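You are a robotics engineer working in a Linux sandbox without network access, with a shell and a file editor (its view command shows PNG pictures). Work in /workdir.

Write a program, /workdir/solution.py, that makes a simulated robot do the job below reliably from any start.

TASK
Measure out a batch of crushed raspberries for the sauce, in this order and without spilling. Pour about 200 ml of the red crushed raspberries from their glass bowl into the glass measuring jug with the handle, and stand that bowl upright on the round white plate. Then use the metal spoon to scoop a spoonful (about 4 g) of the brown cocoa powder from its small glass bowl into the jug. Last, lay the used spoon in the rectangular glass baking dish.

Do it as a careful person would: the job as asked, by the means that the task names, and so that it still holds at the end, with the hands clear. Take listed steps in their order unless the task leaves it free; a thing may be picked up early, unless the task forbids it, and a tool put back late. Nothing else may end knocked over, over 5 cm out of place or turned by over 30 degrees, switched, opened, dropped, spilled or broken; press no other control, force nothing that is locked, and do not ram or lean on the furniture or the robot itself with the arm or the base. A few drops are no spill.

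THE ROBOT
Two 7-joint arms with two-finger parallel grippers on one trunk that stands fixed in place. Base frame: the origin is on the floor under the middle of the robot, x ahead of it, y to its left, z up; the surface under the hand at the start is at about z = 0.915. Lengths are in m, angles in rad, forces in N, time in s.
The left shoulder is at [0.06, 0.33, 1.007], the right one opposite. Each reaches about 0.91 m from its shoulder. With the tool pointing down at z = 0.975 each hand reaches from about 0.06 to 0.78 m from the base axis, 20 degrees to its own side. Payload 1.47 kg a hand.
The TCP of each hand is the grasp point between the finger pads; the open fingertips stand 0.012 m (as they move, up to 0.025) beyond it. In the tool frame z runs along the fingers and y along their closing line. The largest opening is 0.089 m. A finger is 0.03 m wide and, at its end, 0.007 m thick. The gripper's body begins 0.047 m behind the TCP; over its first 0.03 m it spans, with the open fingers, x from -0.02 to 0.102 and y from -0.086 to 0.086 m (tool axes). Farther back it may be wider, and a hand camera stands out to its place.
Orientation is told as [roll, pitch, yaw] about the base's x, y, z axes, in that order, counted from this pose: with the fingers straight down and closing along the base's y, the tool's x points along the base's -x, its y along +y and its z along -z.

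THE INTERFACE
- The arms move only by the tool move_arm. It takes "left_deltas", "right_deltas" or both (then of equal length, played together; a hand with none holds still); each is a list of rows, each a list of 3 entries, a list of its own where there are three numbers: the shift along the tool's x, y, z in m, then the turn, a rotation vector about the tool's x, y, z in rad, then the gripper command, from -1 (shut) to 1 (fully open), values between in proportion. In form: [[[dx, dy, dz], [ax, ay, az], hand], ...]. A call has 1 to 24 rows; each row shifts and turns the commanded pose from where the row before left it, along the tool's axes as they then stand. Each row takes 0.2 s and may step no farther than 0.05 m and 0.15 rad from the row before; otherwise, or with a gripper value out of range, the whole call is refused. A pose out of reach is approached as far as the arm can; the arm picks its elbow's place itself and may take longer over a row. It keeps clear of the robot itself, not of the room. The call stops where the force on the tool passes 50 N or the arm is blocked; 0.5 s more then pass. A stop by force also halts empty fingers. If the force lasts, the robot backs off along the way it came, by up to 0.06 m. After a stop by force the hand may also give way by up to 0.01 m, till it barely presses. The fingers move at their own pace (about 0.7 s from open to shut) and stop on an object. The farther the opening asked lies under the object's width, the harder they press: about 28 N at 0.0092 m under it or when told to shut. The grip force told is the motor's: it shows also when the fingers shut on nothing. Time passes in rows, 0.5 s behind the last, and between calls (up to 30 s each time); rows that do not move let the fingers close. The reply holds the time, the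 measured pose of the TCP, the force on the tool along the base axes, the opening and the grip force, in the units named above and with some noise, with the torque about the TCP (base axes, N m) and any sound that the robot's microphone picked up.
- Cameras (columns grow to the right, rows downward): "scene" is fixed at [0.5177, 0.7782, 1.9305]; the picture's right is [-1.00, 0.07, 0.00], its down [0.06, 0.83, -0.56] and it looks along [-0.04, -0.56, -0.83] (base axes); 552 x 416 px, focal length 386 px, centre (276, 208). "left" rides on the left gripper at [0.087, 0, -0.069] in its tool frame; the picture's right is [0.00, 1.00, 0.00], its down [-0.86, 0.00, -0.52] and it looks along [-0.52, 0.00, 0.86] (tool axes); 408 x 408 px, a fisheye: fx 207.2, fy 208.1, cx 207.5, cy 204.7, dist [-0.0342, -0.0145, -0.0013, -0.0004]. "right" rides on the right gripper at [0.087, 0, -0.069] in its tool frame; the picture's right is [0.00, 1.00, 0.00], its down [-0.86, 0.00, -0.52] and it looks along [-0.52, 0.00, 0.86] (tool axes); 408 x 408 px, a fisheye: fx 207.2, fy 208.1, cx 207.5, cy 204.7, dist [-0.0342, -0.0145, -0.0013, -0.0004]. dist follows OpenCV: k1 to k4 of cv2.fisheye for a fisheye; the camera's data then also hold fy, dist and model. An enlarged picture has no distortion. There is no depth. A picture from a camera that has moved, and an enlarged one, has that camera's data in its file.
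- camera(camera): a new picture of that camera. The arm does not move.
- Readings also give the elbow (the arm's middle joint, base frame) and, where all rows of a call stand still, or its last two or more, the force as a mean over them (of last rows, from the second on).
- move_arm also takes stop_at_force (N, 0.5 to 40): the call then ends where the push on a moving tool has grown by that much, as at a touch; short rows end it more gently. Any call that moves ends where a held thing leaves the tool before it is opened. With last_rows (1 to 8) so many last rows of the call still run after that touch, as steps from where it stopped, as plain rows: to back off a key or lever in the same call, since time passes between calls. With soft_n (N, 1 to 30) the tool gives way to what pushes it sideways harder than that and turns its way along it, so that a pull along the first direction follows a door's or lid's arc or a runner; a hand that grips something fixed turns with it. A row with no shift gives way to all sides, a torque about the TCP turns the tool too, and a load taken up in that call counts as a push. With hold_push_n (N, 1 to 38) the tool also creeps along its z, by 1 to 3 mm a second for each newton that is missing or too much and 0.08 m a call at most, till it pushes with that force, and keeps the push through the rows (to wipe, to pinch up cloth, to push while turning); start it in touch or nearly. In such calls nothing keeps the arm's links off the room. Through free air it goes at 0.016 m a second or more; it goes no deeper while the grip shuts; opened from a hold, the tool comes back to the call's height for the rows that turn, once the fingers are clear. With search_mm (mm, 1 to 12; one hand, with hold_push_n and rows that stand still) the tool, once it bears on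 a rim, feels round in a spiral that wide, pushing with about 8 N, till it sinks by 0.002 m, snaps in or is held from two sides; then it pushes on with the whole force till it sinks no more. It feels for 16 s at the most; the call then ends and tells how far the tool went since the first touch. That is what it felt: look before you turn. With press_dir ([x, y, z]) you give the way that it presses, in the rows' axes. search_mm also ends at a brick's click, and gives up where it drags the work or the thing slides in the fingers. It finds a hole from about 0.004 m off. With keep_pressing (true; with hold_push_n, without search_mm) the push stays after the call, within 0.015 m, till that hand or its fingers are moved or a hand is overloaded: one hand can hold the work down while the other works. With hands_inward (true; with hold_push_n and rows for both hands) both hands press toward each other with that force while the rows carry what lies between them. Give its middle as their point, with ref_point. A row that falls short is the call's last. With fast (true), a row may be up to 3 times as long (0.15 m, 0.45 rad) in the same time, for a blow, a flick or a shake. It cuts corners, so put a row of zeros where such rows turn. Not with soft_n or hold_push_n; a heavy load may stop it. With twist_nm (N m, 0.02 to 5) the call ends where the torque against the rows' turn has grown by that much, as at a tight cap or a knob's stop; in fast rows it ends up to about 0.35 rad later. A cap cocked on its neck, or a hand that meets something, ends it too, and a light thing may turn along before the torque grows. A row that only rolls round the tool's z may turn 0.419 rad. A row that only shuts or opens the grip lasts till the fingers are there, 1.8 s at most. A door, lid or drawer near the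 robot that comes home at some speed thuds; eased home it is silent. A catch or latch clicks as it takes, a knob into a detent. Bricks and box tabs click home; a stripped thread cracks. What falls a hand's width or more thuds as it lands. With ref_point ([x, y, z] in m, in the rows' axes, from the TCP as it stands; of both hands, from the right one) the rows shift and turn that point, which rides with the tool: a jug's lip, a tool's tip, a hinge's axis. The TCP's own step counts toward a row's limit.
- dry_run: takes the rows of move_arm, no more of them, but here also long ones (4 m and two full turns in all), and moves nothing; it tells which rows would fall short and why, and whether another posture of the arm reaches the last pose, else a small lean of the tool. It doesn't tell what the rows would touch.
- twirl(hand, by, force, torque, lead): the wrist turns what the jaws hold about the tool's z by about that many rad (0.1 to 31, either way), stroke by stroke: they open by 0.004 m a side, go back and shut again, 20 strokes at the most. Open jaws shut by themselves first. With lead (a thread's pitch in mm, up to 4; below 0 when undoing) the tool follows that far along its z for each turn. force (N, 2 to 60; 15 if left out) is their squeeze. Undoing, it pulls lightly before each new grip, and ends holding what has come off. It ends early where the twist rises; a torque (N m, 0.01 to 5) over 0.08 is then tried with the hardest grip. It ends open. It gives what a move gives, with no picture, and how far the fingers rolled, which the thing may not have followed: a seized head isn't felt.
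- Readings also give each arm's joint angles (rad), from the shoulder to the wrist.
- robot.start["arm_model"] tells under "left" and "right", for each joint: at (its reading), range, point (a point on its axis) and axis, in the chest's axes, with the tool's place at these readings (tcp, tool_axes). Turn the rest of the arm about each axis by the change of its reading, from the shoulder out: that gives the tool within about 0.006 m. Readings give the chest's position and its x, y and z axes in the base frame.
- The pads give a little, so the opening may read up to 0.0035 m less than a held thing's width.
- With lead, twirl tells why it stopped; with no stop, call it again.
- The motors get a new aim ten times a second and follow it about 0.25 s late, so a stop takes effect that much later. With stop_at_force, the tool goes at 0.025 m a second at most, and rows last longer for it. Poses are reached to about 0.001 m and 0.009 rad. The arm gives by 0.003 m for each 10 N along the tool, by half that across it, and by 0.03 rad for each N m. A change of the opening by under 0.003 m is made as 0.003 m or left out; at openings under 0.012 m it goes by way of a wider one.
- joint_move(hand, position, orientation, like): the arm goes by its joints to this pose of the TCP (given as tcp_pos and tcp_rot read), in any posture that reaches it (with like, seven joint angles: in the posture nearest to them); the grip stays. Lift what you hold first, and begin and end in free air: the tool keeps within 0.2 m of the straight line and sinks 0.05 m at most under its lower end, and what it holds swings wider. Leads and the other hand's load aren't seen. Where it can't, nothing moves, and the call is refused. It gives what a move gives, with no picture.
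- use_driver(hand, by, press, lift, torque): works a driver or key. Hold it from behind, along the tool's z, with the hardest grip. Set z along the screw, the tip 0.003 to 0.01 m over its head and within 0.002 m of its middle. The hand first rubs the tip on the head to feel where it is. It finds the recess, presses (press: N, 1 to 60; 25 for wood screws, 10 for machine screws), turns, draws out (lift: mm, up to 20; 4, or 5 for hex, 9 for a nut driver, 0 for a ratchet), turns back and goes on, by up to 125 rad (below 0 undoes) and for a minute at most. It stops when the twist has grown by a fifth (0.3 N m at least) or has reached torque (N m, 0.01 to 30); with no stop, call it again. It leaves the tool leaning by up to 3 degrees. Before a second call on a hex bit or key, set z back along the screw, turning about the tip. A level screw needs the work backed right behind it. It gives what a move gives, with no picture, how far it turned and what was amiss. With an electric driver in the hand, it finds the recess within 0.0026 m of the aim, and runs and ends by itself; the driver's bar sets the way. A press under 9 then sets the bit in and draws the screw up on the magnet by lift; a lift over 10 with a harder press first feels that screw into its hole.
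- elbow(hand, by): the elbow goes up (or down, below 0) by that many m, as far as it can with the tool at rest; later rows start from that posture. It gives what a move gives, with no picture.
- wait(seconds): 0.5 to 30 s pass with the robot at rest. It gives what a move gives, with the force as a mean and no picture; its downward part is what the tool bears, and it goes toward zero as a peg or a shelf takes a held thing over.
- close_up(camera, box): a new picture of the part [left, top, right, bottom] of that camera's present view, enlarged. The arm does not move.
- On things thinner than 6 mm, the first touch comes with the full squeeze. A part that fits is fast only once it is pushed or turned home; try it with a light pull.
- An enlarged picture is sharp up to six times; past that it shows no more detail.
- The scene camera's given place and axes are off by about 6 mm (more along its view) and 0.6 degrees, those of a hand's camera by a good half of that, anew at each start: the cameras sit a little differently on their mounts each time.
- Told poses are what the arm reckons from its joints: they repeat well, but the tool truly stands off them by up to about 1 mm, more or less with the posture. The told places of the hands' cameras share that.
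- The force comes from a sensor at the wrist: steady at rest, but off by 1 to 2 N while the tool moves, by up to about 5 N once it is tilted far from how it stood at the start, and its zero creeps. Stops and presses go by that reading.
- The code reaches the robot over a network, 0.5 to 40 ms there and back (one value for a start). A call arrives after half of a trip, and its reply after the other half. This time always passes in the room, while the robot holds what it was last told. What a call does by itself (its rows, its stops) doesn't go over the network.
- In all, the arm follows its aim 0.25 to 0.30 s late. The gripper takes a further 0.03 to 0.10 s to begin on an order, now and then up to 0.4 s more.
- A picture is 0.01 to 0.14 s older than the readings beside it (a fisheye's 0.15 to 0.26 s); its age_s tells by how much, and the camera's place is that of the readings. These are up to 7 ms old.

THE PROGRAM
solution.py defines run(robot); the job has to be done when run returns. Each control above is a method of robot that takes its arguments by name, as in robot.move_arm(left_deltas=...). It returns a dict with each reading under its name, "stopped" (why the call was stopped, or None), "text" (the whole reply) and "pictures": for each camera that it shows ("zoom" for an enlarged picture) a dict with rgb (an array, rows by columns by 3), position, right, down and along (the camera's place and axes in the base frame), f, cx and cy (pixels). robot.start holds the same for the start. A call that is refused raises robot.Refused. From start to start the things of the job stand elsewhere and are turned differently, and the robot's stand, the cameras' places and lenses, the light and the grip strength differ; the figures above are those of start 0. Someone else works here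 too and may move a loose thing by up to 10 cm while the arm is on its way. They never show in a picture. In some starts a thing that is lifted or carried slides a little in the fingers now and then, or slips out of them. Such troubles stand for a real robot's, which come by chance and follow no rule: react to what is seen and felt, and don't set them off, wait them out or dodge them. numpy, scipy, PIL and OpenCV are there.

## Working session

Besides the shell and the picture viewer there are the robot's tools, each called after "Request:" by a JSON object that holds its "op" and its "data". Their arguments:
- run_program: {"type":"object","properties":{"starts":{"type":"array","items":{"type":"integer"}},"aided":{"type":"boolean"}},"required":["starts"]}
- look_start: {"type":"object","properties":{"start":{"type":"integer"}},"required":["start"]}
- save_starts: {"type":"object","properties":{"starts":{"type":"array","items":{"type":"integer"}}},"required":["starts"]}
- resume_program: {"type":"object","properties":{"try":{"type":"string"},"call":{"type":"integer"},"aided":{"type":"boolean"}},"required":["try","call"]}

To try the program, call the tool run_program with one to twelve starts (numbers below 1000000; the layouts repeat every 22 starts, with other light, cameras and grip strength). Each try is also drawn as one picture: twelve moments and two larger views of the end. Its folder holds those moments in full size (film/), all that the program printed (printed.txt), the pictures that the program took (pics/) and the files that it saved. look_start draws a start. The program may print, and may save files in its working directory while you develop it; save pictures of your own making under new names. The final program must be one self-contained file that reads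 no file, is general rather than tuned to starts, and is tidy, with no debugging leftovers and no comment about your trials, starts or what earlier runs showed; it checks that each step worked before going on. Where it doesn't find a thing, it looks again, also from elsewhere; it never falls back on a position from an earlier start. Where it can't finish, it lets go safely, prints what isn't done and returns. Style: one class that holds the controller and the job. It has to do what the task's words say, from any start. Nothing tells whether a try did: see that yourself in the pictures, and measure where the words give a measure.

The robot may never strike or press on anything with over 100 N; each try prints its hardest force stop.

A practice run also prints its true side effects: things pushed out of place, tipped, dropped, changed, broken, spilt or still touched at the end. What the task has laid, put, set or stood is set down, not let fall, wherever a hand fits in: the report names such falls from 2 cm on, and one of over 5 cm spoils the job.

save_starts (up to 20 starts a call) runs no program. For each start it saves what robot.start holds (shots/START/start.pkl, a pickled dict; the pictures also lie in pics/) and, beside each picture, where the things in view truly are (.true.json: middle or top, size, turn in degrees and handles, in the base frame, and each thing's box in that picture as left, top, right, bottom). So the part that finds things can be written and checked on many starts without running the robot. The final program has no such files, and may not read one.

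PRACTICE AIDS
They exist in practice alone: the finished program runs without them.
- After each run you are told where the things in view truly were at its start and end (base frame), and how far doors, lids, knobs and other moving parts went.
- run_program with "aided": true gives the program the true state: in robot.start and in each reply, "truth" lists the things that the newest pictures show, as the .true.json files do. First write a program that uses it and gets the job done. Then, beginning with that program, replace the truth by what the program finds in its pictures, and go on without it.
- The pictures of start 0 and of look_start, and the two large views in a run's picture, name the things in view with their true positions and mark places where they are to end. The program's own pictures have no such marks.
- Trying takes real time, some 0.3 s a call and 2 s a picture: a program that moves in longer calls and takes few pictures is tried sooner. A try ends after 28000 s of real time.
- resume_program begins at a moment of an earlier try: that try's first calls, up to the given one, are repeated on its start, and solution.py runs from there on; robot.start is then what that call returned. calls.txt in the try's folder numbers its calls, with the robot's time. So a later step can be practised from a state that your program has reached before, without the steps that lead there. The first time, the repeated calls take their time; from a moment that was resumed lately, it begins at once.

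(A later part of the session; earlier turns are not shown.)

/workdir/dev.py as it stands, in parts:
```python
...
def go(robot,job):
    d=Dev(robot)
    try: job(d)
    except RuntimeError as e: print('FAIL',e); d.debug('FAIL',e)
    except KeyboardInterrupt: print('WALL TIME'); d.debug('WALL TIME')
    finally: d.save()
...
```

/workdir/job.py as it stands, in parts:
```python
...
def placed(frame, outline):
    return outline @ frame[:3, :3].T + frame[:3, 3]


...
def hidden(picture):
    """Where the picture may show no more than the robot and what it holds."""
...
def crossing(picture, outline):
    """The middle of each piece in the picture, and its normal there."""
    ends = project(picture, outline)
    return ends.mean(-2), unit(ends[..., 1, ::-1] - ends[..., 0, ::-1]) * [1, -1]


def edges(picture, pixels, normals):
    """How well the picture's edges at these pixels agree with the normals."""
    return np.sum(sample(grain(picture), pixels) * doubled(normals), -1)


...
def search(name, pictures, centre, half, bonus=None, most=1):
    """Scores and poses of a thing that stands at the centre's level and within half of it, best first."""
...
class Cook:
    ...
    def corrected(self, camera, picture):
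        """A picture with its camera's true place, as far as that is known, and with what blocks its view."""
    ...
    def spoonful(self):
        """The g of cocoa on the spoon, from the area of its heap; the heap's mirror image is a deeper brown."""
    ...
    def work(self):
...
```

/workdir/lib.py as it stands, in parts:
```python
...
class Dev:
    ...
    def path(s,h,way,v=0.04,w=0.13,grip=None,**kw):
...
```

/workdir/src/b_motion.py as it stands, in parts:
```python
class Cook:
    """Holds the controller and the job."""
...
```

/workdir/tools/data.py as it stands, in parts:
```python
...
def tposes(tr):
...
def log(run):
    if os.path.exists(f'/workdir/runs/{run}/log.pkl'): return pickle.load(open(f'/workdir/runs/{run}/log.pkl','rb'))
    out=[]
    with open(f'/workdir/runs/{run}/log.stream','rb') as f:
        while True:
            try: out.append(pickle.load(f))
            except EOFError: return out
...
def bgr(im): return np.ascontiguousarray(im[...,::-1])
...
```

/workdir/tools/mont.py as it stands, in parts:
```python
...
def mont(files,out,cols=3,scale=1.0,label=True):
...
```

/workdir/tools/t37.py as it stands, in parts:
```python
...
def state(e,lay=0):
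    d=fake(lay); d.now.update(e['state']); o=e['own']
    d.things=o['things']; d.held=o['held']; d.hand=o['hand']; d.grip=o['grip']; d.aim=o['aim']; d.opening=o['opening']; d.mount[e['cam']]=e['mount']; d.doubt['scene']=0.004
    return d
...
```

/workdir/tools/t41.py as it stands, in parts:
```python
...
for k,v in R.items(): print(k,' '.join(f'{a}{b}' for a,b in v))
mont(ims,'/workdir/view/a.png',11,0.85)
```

```bash
cd /workdir/tools; cat > t44.py <<'EOF'
from t37 import *
for run in sorted(glob.glob('/workdir/runs/03[12]*')):
    if not os.path.exists(run+'/log.stream'): continue
    o=[]
    for e in log(run.split('/')[-1]):
        if e['cam']!='scene' and e['tag'] in('load','rest','dump','brown'):
            d=state(e); p=d.corrected(e['cam'],e['pic']); d.enlarged=lambda *a: p
            o.append(f"{e['tag'][0]}{Cook.spoonful(d):.1f}")
    print(run[-3:],*o)
EOF
python t44.py
```

```text
220
221
222 b2.1 b2.2 b2.2 b0.0
223 b0.0 b0.0 b0.0 b0.0
225 b0.4 b0.6 b0.6 b0.6
226 b4.0 b4.1 b4.3 b0.0
228 b0.0 b1.5 b1.4 b1.7 b0.0
230
231
234 b3.6 b3.6 b19.9 b0.0
235 b1.5 b1.3 b1.4 b0.7
239 b0.0 b0.0 b0.0 b0.0
244 l5.8 d5.6 r0.0 l5.7 r0.0 l4.4 r0.0
247 l5.6 d5.6 r0.2 l1.9 d1.9 r1.5 l3.8 d3.5 r0.0
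250 l5.2 d3.9 r0.0 l2.4 l5.6
251
254 l7.3 d7.6 r0.0 l3.5 d3.5 r0.0 l3.1 d3.1 r0.0
256 l4.6 d22.4 r0.0 l0.0 r0.0
260 l6.3 d8.5 r0.0 l2.2 r0.0 l3.4
261
262 l4.6 d4.7 r0.0 l4.1 l3.7
266 l4.7 d4.5 r0.0 l1.2 r0.0 l1.4 r0.0
272 l6.0 d6.0 r0.0 l2.2 l2.3
278 l4.4 d18.7 r0.0 l0.5 l3.0
```

```bash
cd /workdir; df -h . | tail -1; du -sh runs; cat > solution.py <<'EOF'
import sys; sys.path.insert(0,'/workdir')
from dev import *
def run(robot): go(robot,lambda d:d.work())
EOF
cp solution.py old/full_dev.py; python -c "import solution"
```

```text
/dev/vda        252G  5.4G   76G   7% /
3.7G	runs
```

Request:
{"op": "run_program", "data": {"starts": [286,287,288,289,290,291,292,293,294,295,296,297], "aided": true}}

```text
start 286: the program ran to its end; ended at 136 s after 116 calls; force stops 0; side effects: spare bowl tipped; spare bowl is still touched; picture: runs/033_start286/film.png
truly, at the start (base frame, m): empty glass bowl middle [0.483, 0.183, 0.955], turned 89.0 degrees; glass measuring jug middle [0.384, -0.058, 0.972], turned 85.0 degrees; side plate middle [0.758, 0.149, 0.925], turned 93.0 degrees; spoon middle [0.477, -0.284, 0.924], turned -81.0 degrees; small bowl of cocoa middle [0.631, -0.032, 0.94], turned -6.0 degrees; glass baking dish middle [0.478, 0.482, 0.941], turned -5.0 degrees
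truly, at the end (base frame, m): empty glass bowl middle [0.431, 0.033, 1.122], turned 100.0 degrees; glass measuring jug middle [0.384, -0.058, 0.972], turned 85.0 degrees; side plate middle [0.758, 0.149, 0.925], turned 93.0 degrees; spoon middle [0.477, -0.284, 0.924], turned -81.0 degrees; small bowl of cocoa middle [0.631, -0.032, 0.94], turned -6.0 degrees; glass baking dish middle [0.478, 0.482, 0.941], turned -5.0 degrees
truly, parts that move: bowl drawer slides from 0 (shut) to 390 (open) mm: 0 at the start, 0 to 0 on the way, 0 at the end; baking drawer slides from 0 (shut) to 390 (open) mm: 0 at the start, 0 to 0 on the way, 0 at the end
REFUSED wait the controller broke the call off; the robot may have moved
WALL TIME

start 287: the program ran to its end; ended at 127 s after 95 calls; force stops 0; side effects: spare bowl tipped; spare bowl is still touched; picture: runs/033_start287/film.png
truly, at the start (base frame, m): empty glass bowl middle [0.507, 0.059, 0.955], turned 4.0 degrees; glass measuring jug middle [0.468, -0.173, 0.972], turned -1.0 degrees; side plate middle [0.883, 0.161, 0.925], turned -174.0 degrees; spoon middle [0.644, -0.429, 0.924], turned 126.0 degrees; small bowl of cocoa middle [0.675, -0.16, 0.94], turned -51.0 degrees; glass baking dish middle [0.543, 0.387, 0.941], turned -73.0 degrees
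truly, at the end (base frame, m): empty glass bowl middle [0.553, -0.124, 1.122], turned -41.0 degrees; glass measuring jug middle [0.468, -0.173, 0.972], turned -1.0 degrees; side plate middle [0.883, 0.161, 0.925], turned -174.0 degrees; spoon middle [0.644, -0.429, 0.924], turned 126.0 degrees; small bowl of cocoa middle [0.675, -0.16, 0.94], turned -51.0 degrees; glass baking dish middle [0.543, 0.387, 0.941], turned -73.0 degrees
truly, parts that move: baking drawer slides from 0 (shut) to 390 (open) mm: 0 at the start, 0 to 0 on the way, 0 at the end; bowl drawer slides from 0 (shut) to 390 (open) mm: 0 at the start, 0 to 0 on the way, 0 at the end
REFUSED wait the controller broke the call off; the robot may have moved
WALL TIME

start 288: the program ran to its end; ended at 128 s after 101 calls; force stops 0; side effects: spare bowl tipped; spare bowl is still touched; picture: runs/033_start288/film.png
truly, at the start (base frame, m): empty glass bowl middle [0.308, 0.099, 0.955], turned 15.0 degrees; glass measuring jug middle [0.38, -0.127, 0.972], turned 90.0 degrees; side plate middle [0.746, 0.011, 0.925], turned 175.0 degrees; spoon middle [0.492, -0.349, 0.924], turned 58.0 degrees; small bowl of cocoa middle [0.532, -0.118, 0.94], turned -100.0 degrees; glass baking dish middle [0.561, 0.39, 0.941], turned 174.0 degrees
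truly, at the end (base frame, m): empty glass bowl middle [0.436, -0.047, 1.12], turned 40.0 degrees; glass measuring jug middle [0.38, -0.127, 0.972], turned 90.0 degrees; side plate middle [0.746, 0.011, 0.925], turned 175.0 degrees; spoon middle [0.492, -0.349, 0.924], turned 58.0 degrees; small bowl of cocoa middle [0.532, -0.118, 0.94], turned -100.0 degrees; glass baking dish middle [0.561, 0.39, 0.941], turned 174.0 degrees; rechargeable work lamp middle [0.675, -0.464, 1.146], turned 90.0 degrees; dish cloth middle [0.723, -0.238, 0.918], its own corners [[0.834, -0.352, 0.92], [0.839, -0.135, 0.918], [0.619, -0.128, 0.918], [0.614, -0.346, 0.918]], 100% lying open
REFUSED wait the controller broke the call off; the robot may have moved
WALL TIME

start 289: the program ran to its end; ended at 170 s after 121 calls; force stops 0; side effects: spare bowl tipped; spare bowl is still touched; picture: runs/033_start289/film.png
truly, at the start (base frame, m): empty glass bowl middle [0.45, 0.15, 0.955], turned 90.0 degrees; glass measuring jug middle [0.43, -0.077, 0.972], turned 90.0 degrees; side plate middle [0.754, 0.044, 0.925], turned -91.0 degrees; spoon middle [0.389, -0.3, 0.924], turned 19.0 degrees; small bowl of cocoa middle [0.582, -0.139, 0.94], turned -165.0 degrees; glass baking dish middle [0.608, 0.399, 0.941], turned -174.0 degrees
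truly, at the end (base frame, m): empty glass bowl middle [0.473, 0.019, 1.119], turned 106.0 degrees; glass measuring jug middle [0.43, -0.077, 0.972], turned 90.0 degrees; side plate middle [0.754, 0.044, 0.925], turned -91.0 degrees; spoon middle [0.389, -0.3, 0.924], turned 19.0 degrees; small bowl of cocoa middle [0.582, -0.139, 0.94], turned -165.0 degrees; glass baking dish middle [0.608, 0.399, 0.941], turned -174.0 degrees
REFUSED wait the controller broke the call off; the robot may have moved
WALL TIME

start 290: the program ran to its end; ended at 718 s after 618 calls; force stops 0; side effects: none; picture: runs/033_start290/film.png
truly, at the start (base frame, m): empty glass bowl middle [0.458, 0.311, 0.955], turned -84.0 degrees; glass measuring jug middle [0.38, 0.073, 0.972], turned 90.0 degrees; side plate middle [0.757, 0.259, 0.925], turned -55.0 degrees; spoon middle [0.348, -0.242, 0.924], turned 165.0 degrees; small bowl of cocoa middle [0.55, 0.07, 0.94], turned -180.0 degrees; glass baking dish middle [0.45, 0.55, 0.941], turned -180.0 degrees
truly, at the end (base frame, m): empty glass bowl middle [0.458, 0.311, 0.955], turned -84.0 degrees; glass measuring jug middle [0.38, 0.073, 0.972], turned 90.0 degrees; side plate middle [0.757, 0.259, 0.925], turned -55.0 degrees; spoon middle [0.348, -0.242, 0.924], turned 165.0 degrees; small bowl of cocoa middle [0.55, 0.07, 0.94], turned -180.0 degrees; glass baking dish middle [0.45, 0.55, 0.941], turned -180.0 degrees
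Stopped: not found: dish. Not done: finding the things, pouring the raspberries, standing the bowl on the plate, adding the cocoa, laying the spoon in the dish.

start 291: the program ran to its end; ended at 161 s after 118 calls; force stops 0; side effects: spare bowl tipped; spare bowl is still touched; picture: runs/033_start291/film.png
truly, at the start (base frame, m): empty glass bowl middle [0.45, 0.019, 0.955], turned 7.0 degrees; glass measuring jug middle [0.534, -0.229, 0.972], turned -10.0 degrees; side plate middle [0.856, -0.019, 0.925], turned 54.0 degrees; spoon middle [0.441, -0.442, 0.924], turned -125.0 degrees; small bowl of cocoa middle [0.647, -0.392, 0.94], turned 10.0 degrees; glass baking dish middle [0.54, 0.294, 0.941], turned -2.0 degrees
truly, at the end (base frame, m): empty glass bowl middle [0.519, -0.163, 1.123], turned -6.0 degrees; glass measuring jug middle [0.534, -0.229, 0.972], turned -10.0 degrees; side plate middle [0.856, -0.019, 0.925], turned 54.0 degrees; spoon middle [0.441, -0.442, 0.924], turned -125.0 degrees; small bowl of cocoa middle [0.647, -0.392, 0.94], turned 10.0 degrees; glass baking dish middle [0.54, 0.294, 0.941], turned -2.0 degrees
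truly, parts that move: bowl drawer slides from 0 (shut) to 390 (open) mm: 0 at the start, 0 to 0 on the way, 0 at the end
REFUSED wait the controller broke the call off; the robot may have moved
REFUSED move_arm the controller broke the call off; the robot may have moved
WALL TIME

start 292: the program ran to its end; ended at 185 s after 127 calls; force stops 0; side effects: spare bowl tipped; spare bowl is still touched; picture: runs/033_start292/film.png
truly, at the start (base frame, m): empty glass bowl middle [0.55, 0.05, 0.955], turned 90.0 degrees; glass measuring jug middle [0.53, -0.177, 0.972], turned 90.0 degrees; side plate middle [0.885, -0.006, 0.925], turned -6.0 degrees; spoon middle [0.531, -0.486, 0.924], turned 176.0 degrees; small bowl of cocoa middle [0.701, -0.149, 0.94], turned -2.0 degrees; glass baking dish middle [0.64, 0.285, 0.941], turned -179.0 degrees
truly, at the end (base frame, m): empty glass bowl middle [0.511, -0.074, 1.122], turned 43.0 degrees; glass measuring jug middle [0.53, -0.177, 0.972], turned 90.0 degrees; side plate middle [0.885, -0.006, 0.925], turned -6.0 degrees; spoon middle [0.531, -0.486, 0.924], turned 176.0 degrees; small bowl of cocoa middle [0.701, -0.149, 0.94], turned -2.0 degrees; glass baking dish middle [0.64, 0.285, 0.941], turned -179.0 degrees
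truly, parts that move: baking drawer slides from 0 (shut) to 390 (open) mm: 0 at the start, 0 to 0 on the way, 0 at the end
REFUSED wait the controller broke the call off; the robot may have moved
WALL TIME

start 293: the program ran to its end; ended at 135 s after 97 calls; force stops 0; side effects: spare bowl tipped; spare bowl is still touched; picture: runs/033_start293/film.png
truly, at the start (base frame, m): empty glass bowl middle [0.418, 0.068, 0.955], turned -175.0 degrees; glass measuring jug middle [0.523, -0.235, 0.972], turned -18.0 degrees; side plate middle [0.875, 0.025, 0.925], turned -174.0 degrees; spoon middle [0.459, -0.475, 0.924], turned 141.0 degrees; small bowl of cocoa middle [0.672, -0.068, 0.94], turned 180.0 degrees; glass baking dish middle [0.55, 0.3, 0.941], turned 180.0 degrees
truly, at the end (base frame, m): empty glass bowl middle [0.552, -0.167, 1.122], turned 152.0 degrees; glass measuring jug middle [0.523, -0.235, 0.972], turned -18.0 degrees; side plate middle [0.875, 0.025, 0.925], turned -174.0 degrees; spoon middle [0.459, -0.475, 0.924], turned 141.0 degrees; small bowl of cocoa middle [0.672, -0.068, 0.94], turned 180.0 degrees; glass baking dish middle [0.55, 0.3, 0.941], turned 180.0 degrees; dish cloth middle [0.823, -0.288, 0.918], its own corners [[0.934, -0.402, 0.92], [0.939, -0.185, 0.918], [0.719, -0.178, 0.918], [0.714, -0.396, 0.918]], 100% lying open
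truly, parts that move: bowl drawer slides from 0 (shut) to 390 (open) mm: 0 at the start, 0 to 0 on the way, 0 at the end
REFUSED wait the controller broke the call off; the robot may have moved
WALL TIME

start 294: the program ran to its end; ended at 140 s after 107 calls; force stops 0; side effects: spare bowl tipped; spare bowl is still touched; picture: runs/033_start294/film.png
truly, at the start (base frame, m): empty glass bowl middle [0.55, 0.05, 0.955], turned 90.0 degrees; glass measuring jug middle [0.463, -0.261, 0.972], turned -120.0 degrees; side plate middle [0.806, 0.001, 0.925], turned 91.0 degrees; spoon middle [0.628, -0.439, 0.924], turned -89.0 degrees; small bowl of cocoa middle [0.685, -0.254, 0.94], turned -82.0 degrees; glass baking dish middle [0.491, 0.365, 0.941], turned 88.0 degrees
truly, at the end (base frame, m): empty glass bowl middle [0.376, -0.253, 1.123], turned 59.0 degrees; glass measuring jug middle [0.463, -0.261, 0.972], turned -120.0 degrees; side plate middle [0.806, 0.001, 0.925], turned 91.0 degrees; spoon middle [0.628, -0.439, 0.924], turned -89.0 degrees; small bowl of cocoa middle [0.685, -0.254, 0.94], turned -82.0 degrees; glass baking dish middle [0.491, 0.365, 0.941], turned 88.0 degrees
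truly, parts that move: baking drawer slides from 0 (shut) to 390 (open) mm: 0 at the start, 0 to 0 on the way, 0 at the end
REFUSED wait the controller broke the call off; the robot may have moved
WALL TIME

start 295: the program ran to its end; ended at 131 s after 98 calls; force stops 0; side effects: spare bowl tipped; spare bowl is still touched; picture: runs/033_start295/film.png
truly, at the start (base frame, m): empty glass bowl middle [0.55, 0.05, 0.955], turned 90.0 degrees; glass measuring jug middle [0.509, -0.163, 0.972], turned -15.0 degrees; side plate middle [0.841, 0.04, 0.925], turned 71.0 degrees; spoon middle [0.576, -0.549, 0.924], turned 26.0 degrees; small bowl of cocoa middle [0.7, -0.18, 0.94], turned -180.0 degrees; glass baking dish middle [0.6, 0.3, 0.941], turned -180.0 degrees
truly, at the end (base frame, m): empty glass bowl middle [0.467, -0.212, 1.12], turned 71.0 degrees; glass measuring jug middle [0.509, -0.163, 0.972], turned -15.0 degrees; side plate middle [0.841, 0.04, 0.925], turned 71.0 degrees; spoon middle [0.576, -0.549, 0.924], turned 26.0 degrees; small bowl of cocoa middle [0.7, -0.18, 0.94], turned -180.0 degrees; glass baking dish middle [0.6, 0.3, 0.941], turned -180.0 degrees
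truly, parts that move: baking drawer slides from 0 (shut) to 390 (open) mm: 0 at the start, 0 to 0 on the way, 0 at the end; bowl drawer slides from 0 (shut) to 390 (open) mm: 0 at the start, 0 to 0 on the way, 0 at the end
REFUSED wait the controller broke the call off; the robot may have moved
WALL TIME

start 296: the program ran to its end; ended at 176 s after 121 calls; force stops 0; side effects: spare bowl tipped; spare bowl is still touched; picture: runs/033_start296/film.png
truly, at the start (base frame, m): empty glass bowl middle [0.495, -0.354, 0.955], turned 45.0 degrees; glass measuring jug middle [0.32, -0.5, 0.972], turned 45.0 degrees; side plate middle [0.643, -0.516, 0.925], turned 45.0 degrees; spoon middle [0.13, -0.618, 0.924], turned -162.0 degrees; small bowl of cocoa middle [0.451, -0.583, 0.94], turned -45.0 degrees; glass baking dish middle [0.707, -0.212, 0.941], turned 135.0 degrees
truly, at the end (base frame, m): empty glass bowl middle [0.416, -0.467, 1.116], turned -6.0 degrees; glass measuring jug middle [0.32, -0.5, 0.972], turned 45.0 degrees; side plate middle [0.643, -0.516, 0.925], turned 45.0 degrees; spoon middle [0.13, -0.618, 0.924], turned -162.0 degrees; small bowl of cocoa middle [0.451, -0.583, 0.94], turned -45.0 degrees; glass baking dish middle [0.707, -0.212, 0.941], turned 135.0 degrees; colander middle [0.622, 0.481, 0.992], turned 45.0 degrees
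truly, parts that move: baking drawer slides from 0 (shut) to 390 (open) mm: 0 at the start, 0 to 0 on the way, 0 at the end
REFUSED wait the controller broke the call off; the robot may have moved
REFUSED move_arm the controller broke the call off; the robot may have moved
WALL TIME

start 297: the program ran to its end; ended at 169 s after 123 calls; force stops 0; side effects: spare bowl tipped; spare bowl is still touched; picture: runs/033_start297/film.png
truly, at the start (base frame, m): empty glass bowl middle [0.582, 0.059, 0.955], turned -106.0 degrees; glass measuring jug middle [0.53, -0.177, 0.972], turned 90.0 degrees; side plate middle [0.905, -0.021, 0.925], turned 143.0 degrees; spoon middle [0.591, -0.357, 0.924], turned 173.0 degrees; small bowl of cocoa middle [0.689, -0.204, 0.94], turned -73.0 degrees; glass baking dish middle [0.588, 0.409, 0.941], turned 97.0 degrees
truly, at the end (base frame, m): empty glass bowl middle [0.507, -0.074, 1.117], turned -166.0 degrees; glass measuring jug middle [0.53, -0.177, 0.972], turned 90.0 degrees; side plate middle [0.905, -0.021, 0.925], turned 143.0 degrees; spoon middle [0.591, -0.357, 0.924], turned 173.0 degrees; small bowl of cocoa middle [0.689, -0.204, 0.94], turned -73.0 degrees; glass baking dish middle [0.588, 0.409, 0.941], turned 97.0 degrees
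truly, parts that move: baking drawer slides from 0 (shut) to 390 (open) mm: 0 at the start, 0 to 0 on the way, 0 at the end
REFUSED wait the controller broke the call off; the robot may have moved
WALL TIME
```

```bash
cd /workdir; cat runs/033_start287/debug.txt | cut -c1-170; tail -32 runs/033_start287/calls.txt | cut -c1-200; ls -la --time-style=full-iso runs/033_start287 runs/033_start287/pics | tail -40 | cut -c30-
```

```text
[0] STEP survey wall 0
[41]   examine bowl 0.025 3.19 bowl:[-1, -2, 0] shift 6.0
[41]   examine cocoa 0.025 3.45 cocoa:[-2, -2, 0] shift 7.0
[41]   examine plate 0.025 3.3 plate:[-2, -2, 0] shift 5.0
[41]   examine jug 0.025 2.54 jug:[0, -2, 0]y-1 shift 4.0
[41]   examine lamp 0.025 2.77 lamp:[-2, -1, 0]y8 shift 5.0
[41]   examine dish 0.025 1.42 dish:[-5, -2, 0]y-0 shift 4.0
[41]   examine spoon 0.025 2.16 spoon:[-6, 5, 0]y0 shift 11.0
[41] bowl:[-1, -2, 0] cocoa:[-2, -2, 0] plate:[-2, -2, 0] jug:[0, -2, 0]y-1 lamp:[-2, -1, 0]y8 dish:[-5, -2, 0]y-0 spoon:[-6, 5, 0]y0
[41] STEP pour wall 132
[41] takers [(1.8, 'left', [-0.29, 0.0, -0.96], 2), (1.8, 'left', [-0.29, 0.0, -0.96], 2), (6.0, 'right', [-0.29, 0.0, -0.96], 1), (6.0, 'right', [-0.29, 0.0, -0.96], 1)]
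[41] pick bowl left tool z [-0.29  0.   -0.96] x [ 0. -1.  0.] yaw 135.0
[67]   confirm bowl True bowl:[-4, -4, 0]
[67]   contents bowl [341.] kept inf
[68]   confirm bowl True bowl:[1, -3, 0]
[77]   picked bowl 0.0076 20.2 err=[ 0.8  0.3 -0.5] tilt est 0.0 true 0
[77] bring jug
[77]   in hand bowl err=[-3.1 -1.8  0.9] tilt est 0.4 true 0 turned [-0.3  0.3  0. ] w 0.0076
[81]   confirm jug False jug:[0, -2, 0]y-1
[81]   examine jug 0.12 1.04 jug:[1, -3, 0]y3 shift 1.0
[81]   in hand bowl err=[-5.6 -0.2  1.1] tilt est 0.3 true 1 turned [-0.2  0.1  0. ] w 0.0076
[81]   way 87
[84]   confirm jug False jug:[1, -3, 0]y3
[84]   examine jug 0.12 1.13 jug:[1, -3, 0]y-0 shift 1.0
[95]   in hand bowl err=[-0.3 -0.6  0.9] tilt est 47.1 true 49 turned [1.6 1.2 0. ] w 0.0083
[95]   contents jug [167. 140.] kept 204.0
[107] TROUBLE Refused('the controller broke the call off; the robot may have moved')
[107] RECOVER Refused('the controller broke the call off; the robot may have moved')
[108] bring jug
[108]   in hand bowl err=[-4.1  0.5  0.4] tilt est 2.2 true 2 turned [-2.2 -0.9 -0. ] w 0.0076
[112]   confirm jug False jug:[1, -3, 0]y-0
[112]   examine jug 0.12 1.0 jug:[1, -4, 0]y3 shift 1.0
[112]   in hand bowl err=[-4.5  0.2  0.9] tilt est 0.4 true 1 turned [ 0.3 -0.3 -0. ] w 0.0076
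[112]   way 87
[116]   confirm jug False jug:[1, -4, 0]y3
[116]   examine jug 0.12 1.03 jug:[-1, -5, 0]y0 shift 2.0
[127] WALL TIME
[127] END wall 2454 cpu 23
63 77.2 s camera
64 79.2 s move_arm
65 80.6 s move_arm
66 80.6 s camera
67 80.6 s close_up
68 80.6 s close_up
69 81.0 s camera
70 84.0 s move_arm
71 84.0 s camera
72 84.0 s close_up
73 84.0 s close_up
74 88.4 s move_arm
75 94.9 s wait
76 94.9 s camera
77 95.0 s close_up
78 95.0 s close_up
79 97.7 s move_arm
80 106.9 s move_arm
81 107.9 s wait
82 108.0 s camera
83 110.2 s move_arm
84 112.4 s move_arm
85 112.4 s camera
86 112.4 s close_up
87 112.4 s close_up
88 112.7 s camera
89 115.8 s move_arm
90 115.8 s camera
91 115.8 s close_up
92 115.9 s close_up
93 120.7 s move_arm
94 127.2 s wait
81 1970-01-01 00:00:00.000000000 +0000 067_left.json
22 1970-01-01 00:00:00.000000000 +0000 067_left.png
77 1970-01-01 00:00:00.000000000 +0000 075_left.json
74 1970-01-01 00:00:00.000000000 +0000 075_left.png
79 1970-01-01 00:00:00.000000000 +0000 078_left.json
98 1970-01-01 00:00:00.000000000 +0000 078_left.png
02 1970-01-01 00:00:00.000000000 +0000 079_zoom.json
55 1970-01-01 00:00:00.000000000 +0000 079_zoom.png
98 1970-01-01 00:00:00.000000000 +0000 080_zoom.json
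02 1970-01-01 00:00:00.000000000 +0000 080_zoom.png
79 1970-01-01 00:00:00.000000000 +0000 081_left.json
18 1970-01-01 00:00:00.000000000 +0000 081_left.png
79 1970-01-01 00:00:00.000000000 +0000 084_left.json
42 1970-01-01 00:00:00.000000000 +0000 084_left.png
02 1970-01-01 00:00:00.000000000 +0000 085_zoom.json
74 1970-01-01 00:00:00.000000000 +0000 085_zoom.png
98 1970-01-01 00:00:00.000000000 +0000 086_zoom.json
38 1970-01-01 00:00:00.000000000 +0000 086_zoom.png
81 1970-01-01 00:00:00.000000000 +0000 090_left.json
46 1970-01-01 00:00:00.000000000 +0000 090_left.png
98 1970-01-01 00:00:00.000000000 +0000 091_zoom.json
28 1970-01-01 00:00:00.000000000 +0000 091_zoom.png
01 1970-01-01 00:00:00.000000000 +0000 092_zoom.json
16 1970-01-01 00:00:00.000000000 +0000 092_zoom.png
79 1970-01-01 00:00:00.000000000 +0000 098_left.json
56 1970-01-01 00:00:00.000000000 +0000 098_left.png
80 1970-01-01 00:00:00.000000000 +0000 102_left.json
38 1970-01-01 00:00:00.000000000 +0000 102_left.png
01 1970-01-01 00:00:00.000000000 +0000 103_zoom.json
74 1970-01-01 00:00:00.000000000 +0000 103_zoom.png
98 1970-01-01 00:00:00.000000000 +0000 104_zoom.json
44 1970-01-01 00:00:00.000000000 +0000 104_zoom.png
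80 1970-01-01 00:00:00.000000000 +0000 105_left.json
90 1970-01-01 00:00:00.000000000 +0000 105_left.png
76 1970-01-01 00:00:00.000000000 +0000 107_left.json
15 1970-01-01 00:00:00.000000000 +0000 107_left.png
01 1970-01-01 00:00:00.000000000 +0000 108_zoom.json
95 1970-01-01 00:00:00.000000000 +0000 108_zoom.png
98 1970-01-01 00:00:00.000000000 +0000 109_zoom.json
52 1970-01-01 00:00:00.000000000 +0000 109_zoom.png
```

```bash
cd /workdir; for r in 286 288 289 291 292 293 294 295 296 297; do echo == $r; grep -h "STEP\|TROUBLE\|contents\|picked\|put done\|END" runs/033_start$r/debug.txt | cut -c1-110 | tr '\n' '|' | sed 's/  */ /g'; echo; done; grep -h "examine dish\|TROUBLE\|STEP" runs/033_start290/debug.txt | head -30
```

```text
== 286
[0] STEP survey wall 0|[41] STEP pour wall 133|[64] contents bowl [349.] kept inf|[75] picked bowl 0.0081 23.9 err=[-0.5 -0.8 -0.5] tilt est 0.0 true 0|[94] contents jug [123.] kept 198.0|[104] TROUBLE Refused('the controller broke the call off; the robot may have moved')|[116] TROUBLE RuntimeError('the jug has been moved')|[136] END wall 2548 cpu 26|
== 288
[0] STEP survey wall 0|[44] STEP pour wall 146|[69] contents bowl [348.] kept inf|[78] picked bowl 0.008 27.4 err=[ 1.2 -1.7 6.5] tilt est 0.0 true 1|[97] contents jug [146. 134.] kept 198.0|[108] TROUBLE Refused('the controller broke the call off; the robot may have moved')|[128] END wall 2532 cpu 25|
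== 289
[0] STEP survey wall 0|[100] STEP pour wall 223|[109] contents bowl [345.] kept inf|[120] picked bowl 0.0072 27.4 err=[-2.1 1.6 0.5] tilt est 0.0 true 0|[142] TROUBLE Refused('the controller broke the call off; the robot may have moved')|[162] contents jug [190. 176.] kept 197.0|[170] END wall 2537 cpu 31|
== 291
[0] STEP survey wall 0|[97] STEP pour wall 245|[106] contents bowl [340.] kept inf|[115] picked bowl 0.0043 26.8 err=[-0.2 -1. -1.5] tilt est 0.0 true 1|[127] TROUBLE Refused('the controller broke the call off; the robot may have moved')|[159] contents jug [189.] kept 198.0|[160] END wall 2412 cpu 30|
== 292
[0] STEP survey wall 0|[112] STEP pour wall 248|[124] contents bowl [342.] kept inf|[134] picked bowl 0.0076 28.0 err=[-2.2 -0. 0.5] tilt est 0.0 true 0|[158] TROUBLE Refused('the controller broke the call off; the robot may have moved')|[177] contents jug [196.] kept 191.0|[185] END wall 2537 cpu 30|
== 293
[0] STEP survey wall 0|[42] STEP pour wall 144|[69] contents bowl [333.] kept inf|[79] picked bowl 0.0076 27.9 err=[ 0.9 0.3 -2.5] tilt est 0.0 true 1|[106] TROUBLE Refused('the controller broke the call off; the robot may have moved')|[127] contents jug [196.] kept 183.0|[135] END wall 2507 cpu 22|
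== 294
[0] STEP survey wall 0|[38] STEP pour wall 134|[62] contents bowl [340.] kept inf|[72] picked bowl 0.0045 26.7 err=[ 1.8 -1. -0.5] tilt est 0.0 true 1|[101] TROUBLE Refused('the controller broke the call off; the robot may have moved')|[113] TROUBLE RuntimeError('the jug has been moved')|[132] contents jug [194.] kept 186.0|[140] END wall 2580 cpu 25|
== 295
[0] STEP survey wall 0|[41] STEP pour wall 137|[64] contents bowl [343.] kept inf|[74] picked bowl 0.008 25.0 err=[-0.5 -0.1 -0.5] tilt est 0.0 true 0|[98] contents jug [146.] kept 198.0|[109] TROUBLE Refused('the controller broke the call off; the robot may have moved')|[131] END wall 2554 cpu 22|
== 296
[0] STEP survey wall 0|[104] STEP pour wall 229|[113] contents bowl [350.] kept inf|[124] picked bowl 0.0044 26.2 err=[-0.4 2. -1.5] tilt est 0.0 true 1|[137] TROUBLE Refused('the controller broke the call off; the robot may have moved')|[168] contents jug [166.] kept 203.0|[176] END wall 2562 cpu 32|
== 297
[0] STEP survey wall 0|[102] STEP pour wall 237|[113] contents bowl [338.] kept inf|[123] picked bowl 0.0043 26.3 err=[-0.2 -0.1 0.5] tilt est 0.0 true 0|[147] TROUBLE Refused('the controller broke the call off; the robot may have moved')|[168] contents jug [193.] kept 167.0|[169] END wall 2447 cpu 30|
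[0] STEP survey wall 0
[40]   examine dish 0.025 0.87 dish:[-2, -4, 0]y-0 shift 9.0
[40]   examine dish 0.025 0.57 dish:[-47, -711, 0]y-1 shift 5.0
[40]   examine dish 0.025 0.29 dish:[447, 38, 0]y-90 shift 2.0
[40]   examine dish 0.025 0.35 dish:[450, -654, 0]y-90 shift 15.0
[75]   examine dish 0.025 0.7 dish:[-1, 1, 0]y-0 shift 6.0
[75]   examine dish 0.025 0.2 dish:[449, 42, 0]y-89 shift 4.0
[75]   examine dish 0.025 0.41 dish:[449, -611, 0]y89 shift 8.0
[75]   examine dish 0.025 0.22 dish:[-35, -717, 0]y2 shift 6.0
[90]   examine dish 0.025 0.6 dish:[1, 1, 0]y-1 shift 3.0
[90]   examine dish 0.025 0.25 dish:[452, 44, 0]y-87 shift 8.0
[90]   examine dish 0.025 0.22 dish:[-30, -722, 0]y-1 shift 13.0
[121] TROUBLE RuntimeError('not found: dish')
[167]   examine dish 0.025 0.86 dish:[-1, -5, 0]y-1 shift 13.0
[167]   examine dish 0.025 0.57 dish:[-45, -723, 0]y-0 shift 10.0
[167]   examine dish 0.025 0.31 dish:[451, 37, 0]y-89 shift 5.0
[167]   examine dish 0.025 0.25 dish:[454, -743, 0]y-90 shift 4.0
[201]   examine dish 0.025 0.67 dish:[-17, 2, 0]y1 shift 4.0
[201]   examine dish 0.025 0.22 dish:[-35, -724, 0]y3 shift 10.0
[201]   examine dish 0.025 0.2 dish:[457, 39, 0]y-89 shift 6.0
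[201]   examine dish 0.025 0.4 dish:[452, -611, 0]y88 shift 4.0
[215]   examine dish 0.025 0.53 dish:[1, 8, 0]y-0 shift 15.0
[215]   examine dish 0.025 0.21 dish:[-28, -724, 0]y-1 shift 12.0
[248] TROUBLE RuntimeError('not found: dish')
[293]   examine dish 0.025 0.86 dish:[-2, -6, 0]y-1 shift 12.0
[293]   examine dish 0.025 0.59 dish:[-37, -727, 0]y1 shift 10.0
[293]   examine dish 0.025 0.31 dish:[453, 38, 0]y90 shift 1.0
[293]   examine dish 0.025 0.25 dish:[455, -756, 0]y-89 shift 9.0
[323]   examine dish 0.025 0.65 dish:[-14, 2, 0]y1 shift 4.0
[323]   examine dish 0.025 0.2 dish:[459, 40, 0]y-89 shift 4.0
```

```bash
cd /workdir; grep -h "wall" runs/030*/debug.txt; cat runs/030_start198/calls.txt | sed -n 55,100p | tr '\n' ';'; grep -l -i "refused" runs/*/printed.txt; cat runs/027_start199/solution.py
```

```text
55 55.5 s close_up;56 55.5 s camera;57 55.6 s camera;58 55.6 s camera;59 62.6 s move_arm;60 64.1 s move_arm;61 64.1 s camera;62 64.2 s close_up;63 64.2 s close_up;64 65.4 s move_arm;65 65.4 s camera;66 65.5 s close_up;67 65.5 s close_up;68 66.5 s move_arm;69 69.1 s move_arm;70 70.2 s move_arm;71 71.6 s move_arm;72 73.7 s move_arm;73 73.7 s camera;74 73.7 s close_up;75 73.7 s close_up;76 76.9 s move_arm;77 76.9 s camera;78 77.0 s close_up;79 77.0 s close_up;80 77.3 s camera;81 77.3 s close_up;82 77.3 s close_up;83 80.2 s move_arm;84 80.2 s camera;85 80.2 s close_up;86 80.2 s close_up;87 84.7 s move_arm;88 91.2 s wait;89 91.2 s camera;90 91.2 s close_up;91 91.2 s close_up;92 91.4 s close_up;93 91.5 s close_up;94 93.1 s move_arm;95 99.6 s wait;96 99.6 s camera;97 99.6 s close_up;98 99.6 s close_up;99 99.8 s close_up;100 99.8 s close_up;runs/008_start0/printed.txt
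runs/025_start164/printed.txt
runs/028_start205/printed.txt
runs/033_start286/printed.txt
runs/033_start287/printed.txt
runs/033_start288/printed.txt
runs/033_start289/printed.txt
runs/033_start291/printed.txt
runs/033_start292/printed.txt
runs/033_start293/printed.txt
runs/033_start294/printed.txt
runs/033_start295/printed.txt
runs/033_start296/printed.txt
runs/033_start297/printed.txt
import sys; sys.path.insert(0,'/workdir')
from dev import *
def run(robot): go(robot,job)
POUR=True
def dump(d):
    ROUND['jug2']=(0.1,0.115); d.things['jug2']=J=d.things['jug']
    d.things['jug']=pose(d.vacated[0].mean(0)-0.02*UP)
    direction,lip=POURS.T
    st=Stage(d.pouring_pose(direction[:,None],lip[:,None],np.array([0,18,36,54,70,85,100])),1.2*(np.pi-abs(lip))**2,('jug',),True)
    i=d.bring(None,lambda:st); d.carry(st.ways[i],spin=0.2,speed=0.08); d.call('wait',seconds=20)
def job(d):
    d.keep=lambda tag: tag[:1] in 'LNB' or tag=='ex_bowl'
    d.survey()
    d.debug(*[d.err(k) for k in d.things])
    d.hold_for("bowl",[d.pouring],[d.standing])
    if POUR:
        direction,lip=POURS[d.bring("jug",d.pouring,[d.standing])]
        other=HANDS[d.hand=='left']; J=d.things['jug'][:3,3]
        def pics(tag):
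            d.tag=tag
            for c in (other,'scene'): d.enlarged(c,J+0.07*UP,0.12,0.0001)
        pics('L0')
        last=0; k=layout_of(d)%3
        for tilt in (30,46+k,(52,55,58)[k]):
            d.carry(d.pouring_pose(direction,lip,np.linspace(last,tilt,2+(tilt-last)//6)[1:]),spin=0.3 if tilt==30 else 0.1,speed=0.08); last=tilt
            if tilt>30: d.call('wait',seconds=6); pics(f'L{tilt}'); d.debug(tilt,d.true3('bowl'))
        d.carry(d.pouring_pose(direction,lip,np.linspace(last,0,8)[1:]),spin=0.4,speed=0.1); d.look_in_hand()
    J=d.things['jug']; dump(d)
    if POUR:
        d.things['jug']=J; d.things.pop('jug2'); d.park(d.hand); J=J[:3,3]; pics('Lend')
        for a,el in ((0,85),(-150,55),(-30,55),(90,55)):
            e=np.radians(el)
            if d.eye(other,J+0.05*UP+0.3*(np.cos(e)*heading(np.radians(a))+np.sin(e)*UP),J+0.06*UP) is not None:
                d.tag='N'; d.enlarged(other,J+0.07*UP,0.12,0.0001)
```

```bash
cd /workdir; grep -i refused runs/008_start0/printed.txt runs/025_start164/printed.txt runs/028_start205/printed.txt | cut -c1-220; for r in 286 289 291 296; do echo == $r; awk '$2>0' runs/033_start$r/calls.txt | grep -v "camera\|close_up" | tail -22 | tr '\n' ';'; echo; done; grep -B3 -A8 "TROUBLE Ref" runs/033_start291/debug.txt | cut -c1-140; grep -B3 "has been moved')" runs/033_start286/debug.txt runs/033_start294/debug.txt | cut -c1-150
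```

```text
runs/008_start0/printed.txt:    raise Refused(got["refused"])
runs/008_start0/printed.txt:Refused: it found no way there; nothing moved
runs/025_start164/printed.txt:REFUSED joint_move it found no way there; nothing moved
runs/028_start205/printed.txt:REFUSED wait the controller broke the call off; the robot may have moved
runs/028_start205/printed.txt:    raise Refused(got["refused"])
runs/028_start205/printed.txt:Refused: the controller broke the call off; the robot may have moved
== 286
61 68.8 s move_arm;62 70.9 s move_arm;63 72.4 s move_arm;64 75.4 s move_arm;66 77.9 s move_arm;67 79.2 s move_arm;73 83.1 s move_arm;77 87.1 s move_arm;78 93.7 s wait;82 95.6 s move_arm;83 104.3 s move_arm;84 105.3 s wait;86 107.8 s move_arm;87 109.2 s move_arm;93 112.7 s move_arm;100 116.3 s move_arm;101 117.3 s wait;103 119.8 s move_arm;104 121.2 s move_arm;110 124.8 s move_arm;114 129.7 s move_arm;115 136.2 s wait;
== 289
71 100.5 s elbow;76 108.3 s move_arm;77 109.1 s move_arm;80 110.2 s move_arm;82 111.0 s move_arm;83 113.5 s move_arm;84 115.7 s move_arm;85 117.8 s move_arm;86 120.0 s move_arm;88 122.4 s move_arm;89 123.8 s move_arm;95 127.2 s move_arm;99 131.7 s move_arm;100 142.5 s move_arm;101 143.5 s wait;103 146.0 s move_arm;104 147.3 s move_arm;110 150.8 s move_arm;114 155.3 s move_arm;115 161.8 s wait;119 163.5 s move_arm;120 170.0 s wait;
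== 291
67 92.8 s elbow;68 95.7 s move_arm;69 97.3 s elbow;74 104.8 s move_arm;75 105.6 s move_arm;78 106.7 s move_arm;80 107.5 s move_arm;81 110.0 s move_arm;82 111.4 s move_arm;83 112.7 s move_arm;84 114.9 s move_arm;86 117.1 s move_arm;87 118.5 s move_arm;93 122.7 s move_arm;97 127.3 s move_arm;98 139.5 s wait;100 141.8 s move_arm;101 143.2 s move_arm;107 146.8 s move_arm;111 152.1 s move_arm;112 158.6 s wait;116 160.5 s move_arm;
== 296
70 103.2 s move_arm;71 104.3 s elbow;76 112.6 s move_arm;77 113.4 s move_arm;80 114.5 s move_arm;82 115.4 s move_arm;83 118.0 s move_arm;84 120.0 s move_arm;85 121.5 s move_arm;86 124.5 s move_arm;88 127.0 s move_arm;89 128.6 s move_arm;95 132.9 s move_arm;99 136.9 s move_arm;100 149.3 s wait;102 152.2 s move_arm;103 153.5 s move_arm;109 157.0 s move_arm;113 161.2 s move_arm;114 167.7 s wait;118 169.5 s move_arm;119 176.1 s wait;
[118]   way 20
[123]   confirm jug False jug:[-1, 5, 0]y-3
[123]   examine jug 0.12 1.09 jug:[-2, 6, 0]y-1 shift 1.0
[127] TROUBLE Refused('the controller broke the call off; the robot may have moved')
[127] RECOVER Refused('the controller broke the call off; the robot may have moved')
[140] bring jug
[140]   in hand bowl err=[-0.2 -0.5 -1.4] tilt est 0.6 true 1 turned [ 0.5 -0.2  0. ] w 0.0043
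[143]   confirm jug False jug:[-2, 6, 0]y-1
[143]   examine jug 0.12 0.89 jug:[-1, 6, 0]y-1 shift 0.0
[143]   in hand bowl err=[-0.4 -0.6 -0.7] tilt est 0.4 true 0 turned [ 0.2 -0.3 -0. ] w 0.0043
[143]   way 20
[147]   confirm jug False jug:[-1, 6, 0]y-1
runs/033_start286/debug.txt-[113]   confirm jug False jug:[2, -7, 0]y-1
runs/033_start286/debug.txt-[113]   examine jug 0.12 0.88 jug:[2, -6, 0]y-175 shift 1.0
runs/033_start286/debug.txt-[113]   examine jug 0.02 1.05 jug:[1, -6, 0]y-1 shift 1.0
runs/033_start286/debug.txt:[116] TROUBLE RuntimeError('the jug has been moved')
runs/033_start286/debug.txt:[116] RECOVER RuntimeError('the jug has been moved')
--
runs/033_start294/debug.txt-[109]   confirm jug False jug:[5, 2, 0]y4
runs/033_start294/debug.txt-[109]   examine jug 0.12 1.39 jug:[-1, -10, 0]y-5 shift 13.0
runs/033_start294/debug.txt-[109]   examine jug 0.02 1.34 jug:[-2, -9, 0]y-4 shift 1.0
runs/033_start294/debug.txt:[113] TROUBLE RuntimeError('the jug has been moved')
runs/033_start294/debug.txt:[113] RECOVER RuntimeError('the jug has been moved')
```

```bash
cd /workdir/tools; cat > t45.py <<'EOF'
from t37 import *
L=log('033_start290'); ims=[]
for e in L:
    if e['tag']=='ex_dish' and len(ims)<3:
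        d=state(e); p=d.corrected(e['cam'],e['pic']); T=tposes(e['truth'])['dish']
        im=bgr(p['rgb']).copy(); im[hidden(p)]//=2
        o=placed(T,OUTLINES['dish']); px,n=crossing(p,o); print(e['cam'],e['kind'],p['rgb'].shape,edges(p,px,n).mean(),search('dish',[p],T[:3,3],0.025)[0][0])
        ims.append(cv2.resize(im,(600,600)))
mont(ims,'/workdir/view/a.png',3,1.0)
EOF
python t45.py; grep -h "examine dish 0.025" ../runs/03[13]*/debug.txt | awk '{print $5,$6,$7,$8}' | grep "dish:\[-\?[0-9]," | awk '{print $1}' | sort -n | tr '\n' ' '
```

```text
left left (408, 408, 3) 0.05515999471129065 0.015541339293122292
right zoom (408, 408, 3) 0.5846099828376571 0.3934411406517029
scene zoom (416, 552, 3) 0.4442563002934239 0.31296786665916443
0.53 0.57 0.57 0.58 0.58 0.6 0.65 0.7 0.76 0.77 0.86 0.86 0.86 0.86 0.87 0.88 1.24 1.26 1.3 1.33 1.36 1.42 1.49 1.5 1.53 1.53 1.55 1.57 1.63 1.69 1.77 1.8 1.82 1.84 1.87 1.88 1.91 2.04 2.08 
```

View /workdir/view/a.png

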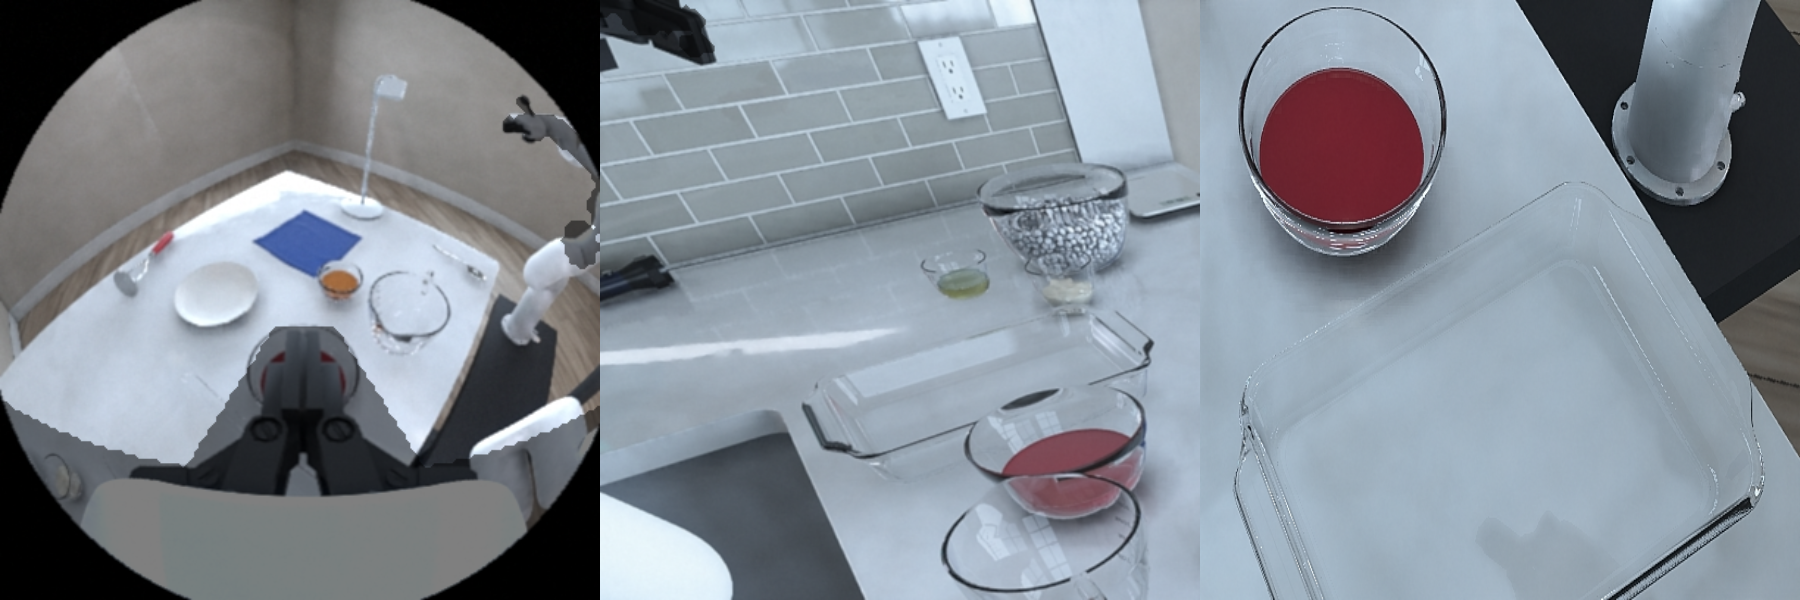

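```bash
cd /workdir; for r in 289 291 292 296 297; do echo == $r; sed -n '/STEP survey/,/STEP pour/p' runs/033_start$r/debug.txt | cut -c1-150 | sed 's/  */ /g; s/examine //; s/0.025 //; s/shift.*//' | tr '\n' '|'; echo; done
```

```text
== 289
[0] STEP survey wall 0|[37] bowl 2.77 bowl:[2, -4, 0] |[37] cocoa 3.1 cocoa:[2, -1, 0] |[37] plate 3.11 plate:[3, -4, 0] |[37] jug 2.54 jug:[2, -1, 0]y0 |[37] lamp 2.35 lamp:[-2, -5, 0]y8 |[37] dish 1.33 dish:[3, 0, 0]y-1 |[37] spoon 0.86 spoon:[9, 7, 0]y2 |[71] spoon 1.33 spoon:[6, -2, 0]y1 |[100] bowl:[2, -4, 0] cocoa:[2, -1, 0] plate:[3, -4, 0] jug:[2, -1, 0]y0 lamp:[-2, -5, 0]y8 dish:[3, 0, 0]y-1 spoon:[6, -2, 0]y1|[100] STEP pour wall 223|
== 291
[0] STEP survey wall 0|[36] bowl 2.83 bowl:[-1, 4, 0] |[36] cocoa 2.64 cocoa:[-2, 3, 0] |[36] plate 2.66 plate:[-2, 3, 0] |[36] jug 1.91 jug:[-1, 2, 0]y-1 |[36] lamp 1.76 lamp:[-3, -6, 0]y-0 |[36] dish 1.53 dish:[-1, 0, 0]y1 |[36] spoon 0.63 spoon:[-5, -26, 0]y0 |[70] spoon 1.12 spoon:[0, 2, 0]y0 |[97] bowl:[-1, 4, 0] cocoa:[-2, 3, 0] plate:[-2, 3, 0] jug:[-1, 2, 0]y-1 lamp:[-3, -6, 0]y-0 dish:[-1, 0, 0]y1 spoon:[0, 2, 0]y0|[97] STEP pour wall 245|
== 292
[0] STEP survey wall 0|[46] bowl 2.91 bowl:[0, 1, 0] |[46] cocoa 3.22 cocoa:[-1, 1, 0] |[46] plate 3.62 plate:[-1, 1, 0] |[46] jug 2.65 jug:[-1, 0, 0]y-0 |[46] lamp 2.36 lamp:[14, -8, 0]y-0 |[46] dish 1.57 dish:[-3, 1, 0]y-0 |[46] spoon 0.87 spoon:[-3, -1, 0]y2 |[80] spoon 1.64 spoon:[-4, 0, 0]y2 |[112] bowl:[0, 1, 0] cocoa:[-1, 1, 0] plate:[-1, 1, 0] jug:[-1, 0, 0]y-0 lamp:[14, -8, 0]y-0 dish:[-3, 1, 0]y-0 spoon:[-4, 0, 0]y2|[112] STEP pour wall 248|
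== 296
[0] STEP survey wall 0|[42] bowl 2.15 bowl:[0, 2, 0] |[42] cocoa 1.83 cocoa:[-1, -10, 0] |[42] plate 2.65 plate:[2, 3, 0] |[42] jug 1.35 jug:[-2, -7, 0]y0 |[42] lamp 0.6 lamp:[-11, -29, 0]y-3 |[42] lamp 0.45 lamp:[400, 812, 0]y61 |[42] dish 1.91 dish:[-1, 0, 0]y-0 |[42] spoon 0.81 spoon:[5, -5, 0]y-0 |[76] lamp 0.99 lamp:[-1, -17, 0]y-3 |[76] spoon 1.65 spoon:[5, 2, 0]y1 |[104] bowl:[0, 2, 0] cocoa:[-1, -10, 0] plate:[2, 3, 0] jug:[-2, -7, 0]y0 dish:[-1, 0, 0]y-0 lamp:[-1, -17, 0]y-3 spoon:[5, 2, 0]y1|[104] STEP pour wall 229|
== 297
[0] STEP survey wall 0|[40] bowl 2.95 bowl:[1, 1, 0] |[40] cocoa 2.77 cocoa:[0, 0, 0] |[40] plate 3.2 plate:[2, 1, 0] |[40] jug 2.31 jug:[1, 0, 0]y0 |[40] lamp 1.73 lamp:[9, -5, 0]y8 |[40] dish 1.26 dish:[-1, -1, 0]y0 |[40] dish 0.62 dish:[454, -790, 0]y-6 |[40] spoon 0.68 spoon:[2, 1, 0]y-1 |[74] spoon 1.2 spoon:[-1, 1, 0]y1 |[102] bowl:[1, 1, 0] cocoa:[0, 0, 0] plate:[2, 1, 0] jug:[1, 0, 0]y0 lamp:[9, -5, 0]y8 dish:[-1, -1, 0]y0 spoon:[-1, 1, 0]y1|[102] STEP pour wall 237|
```

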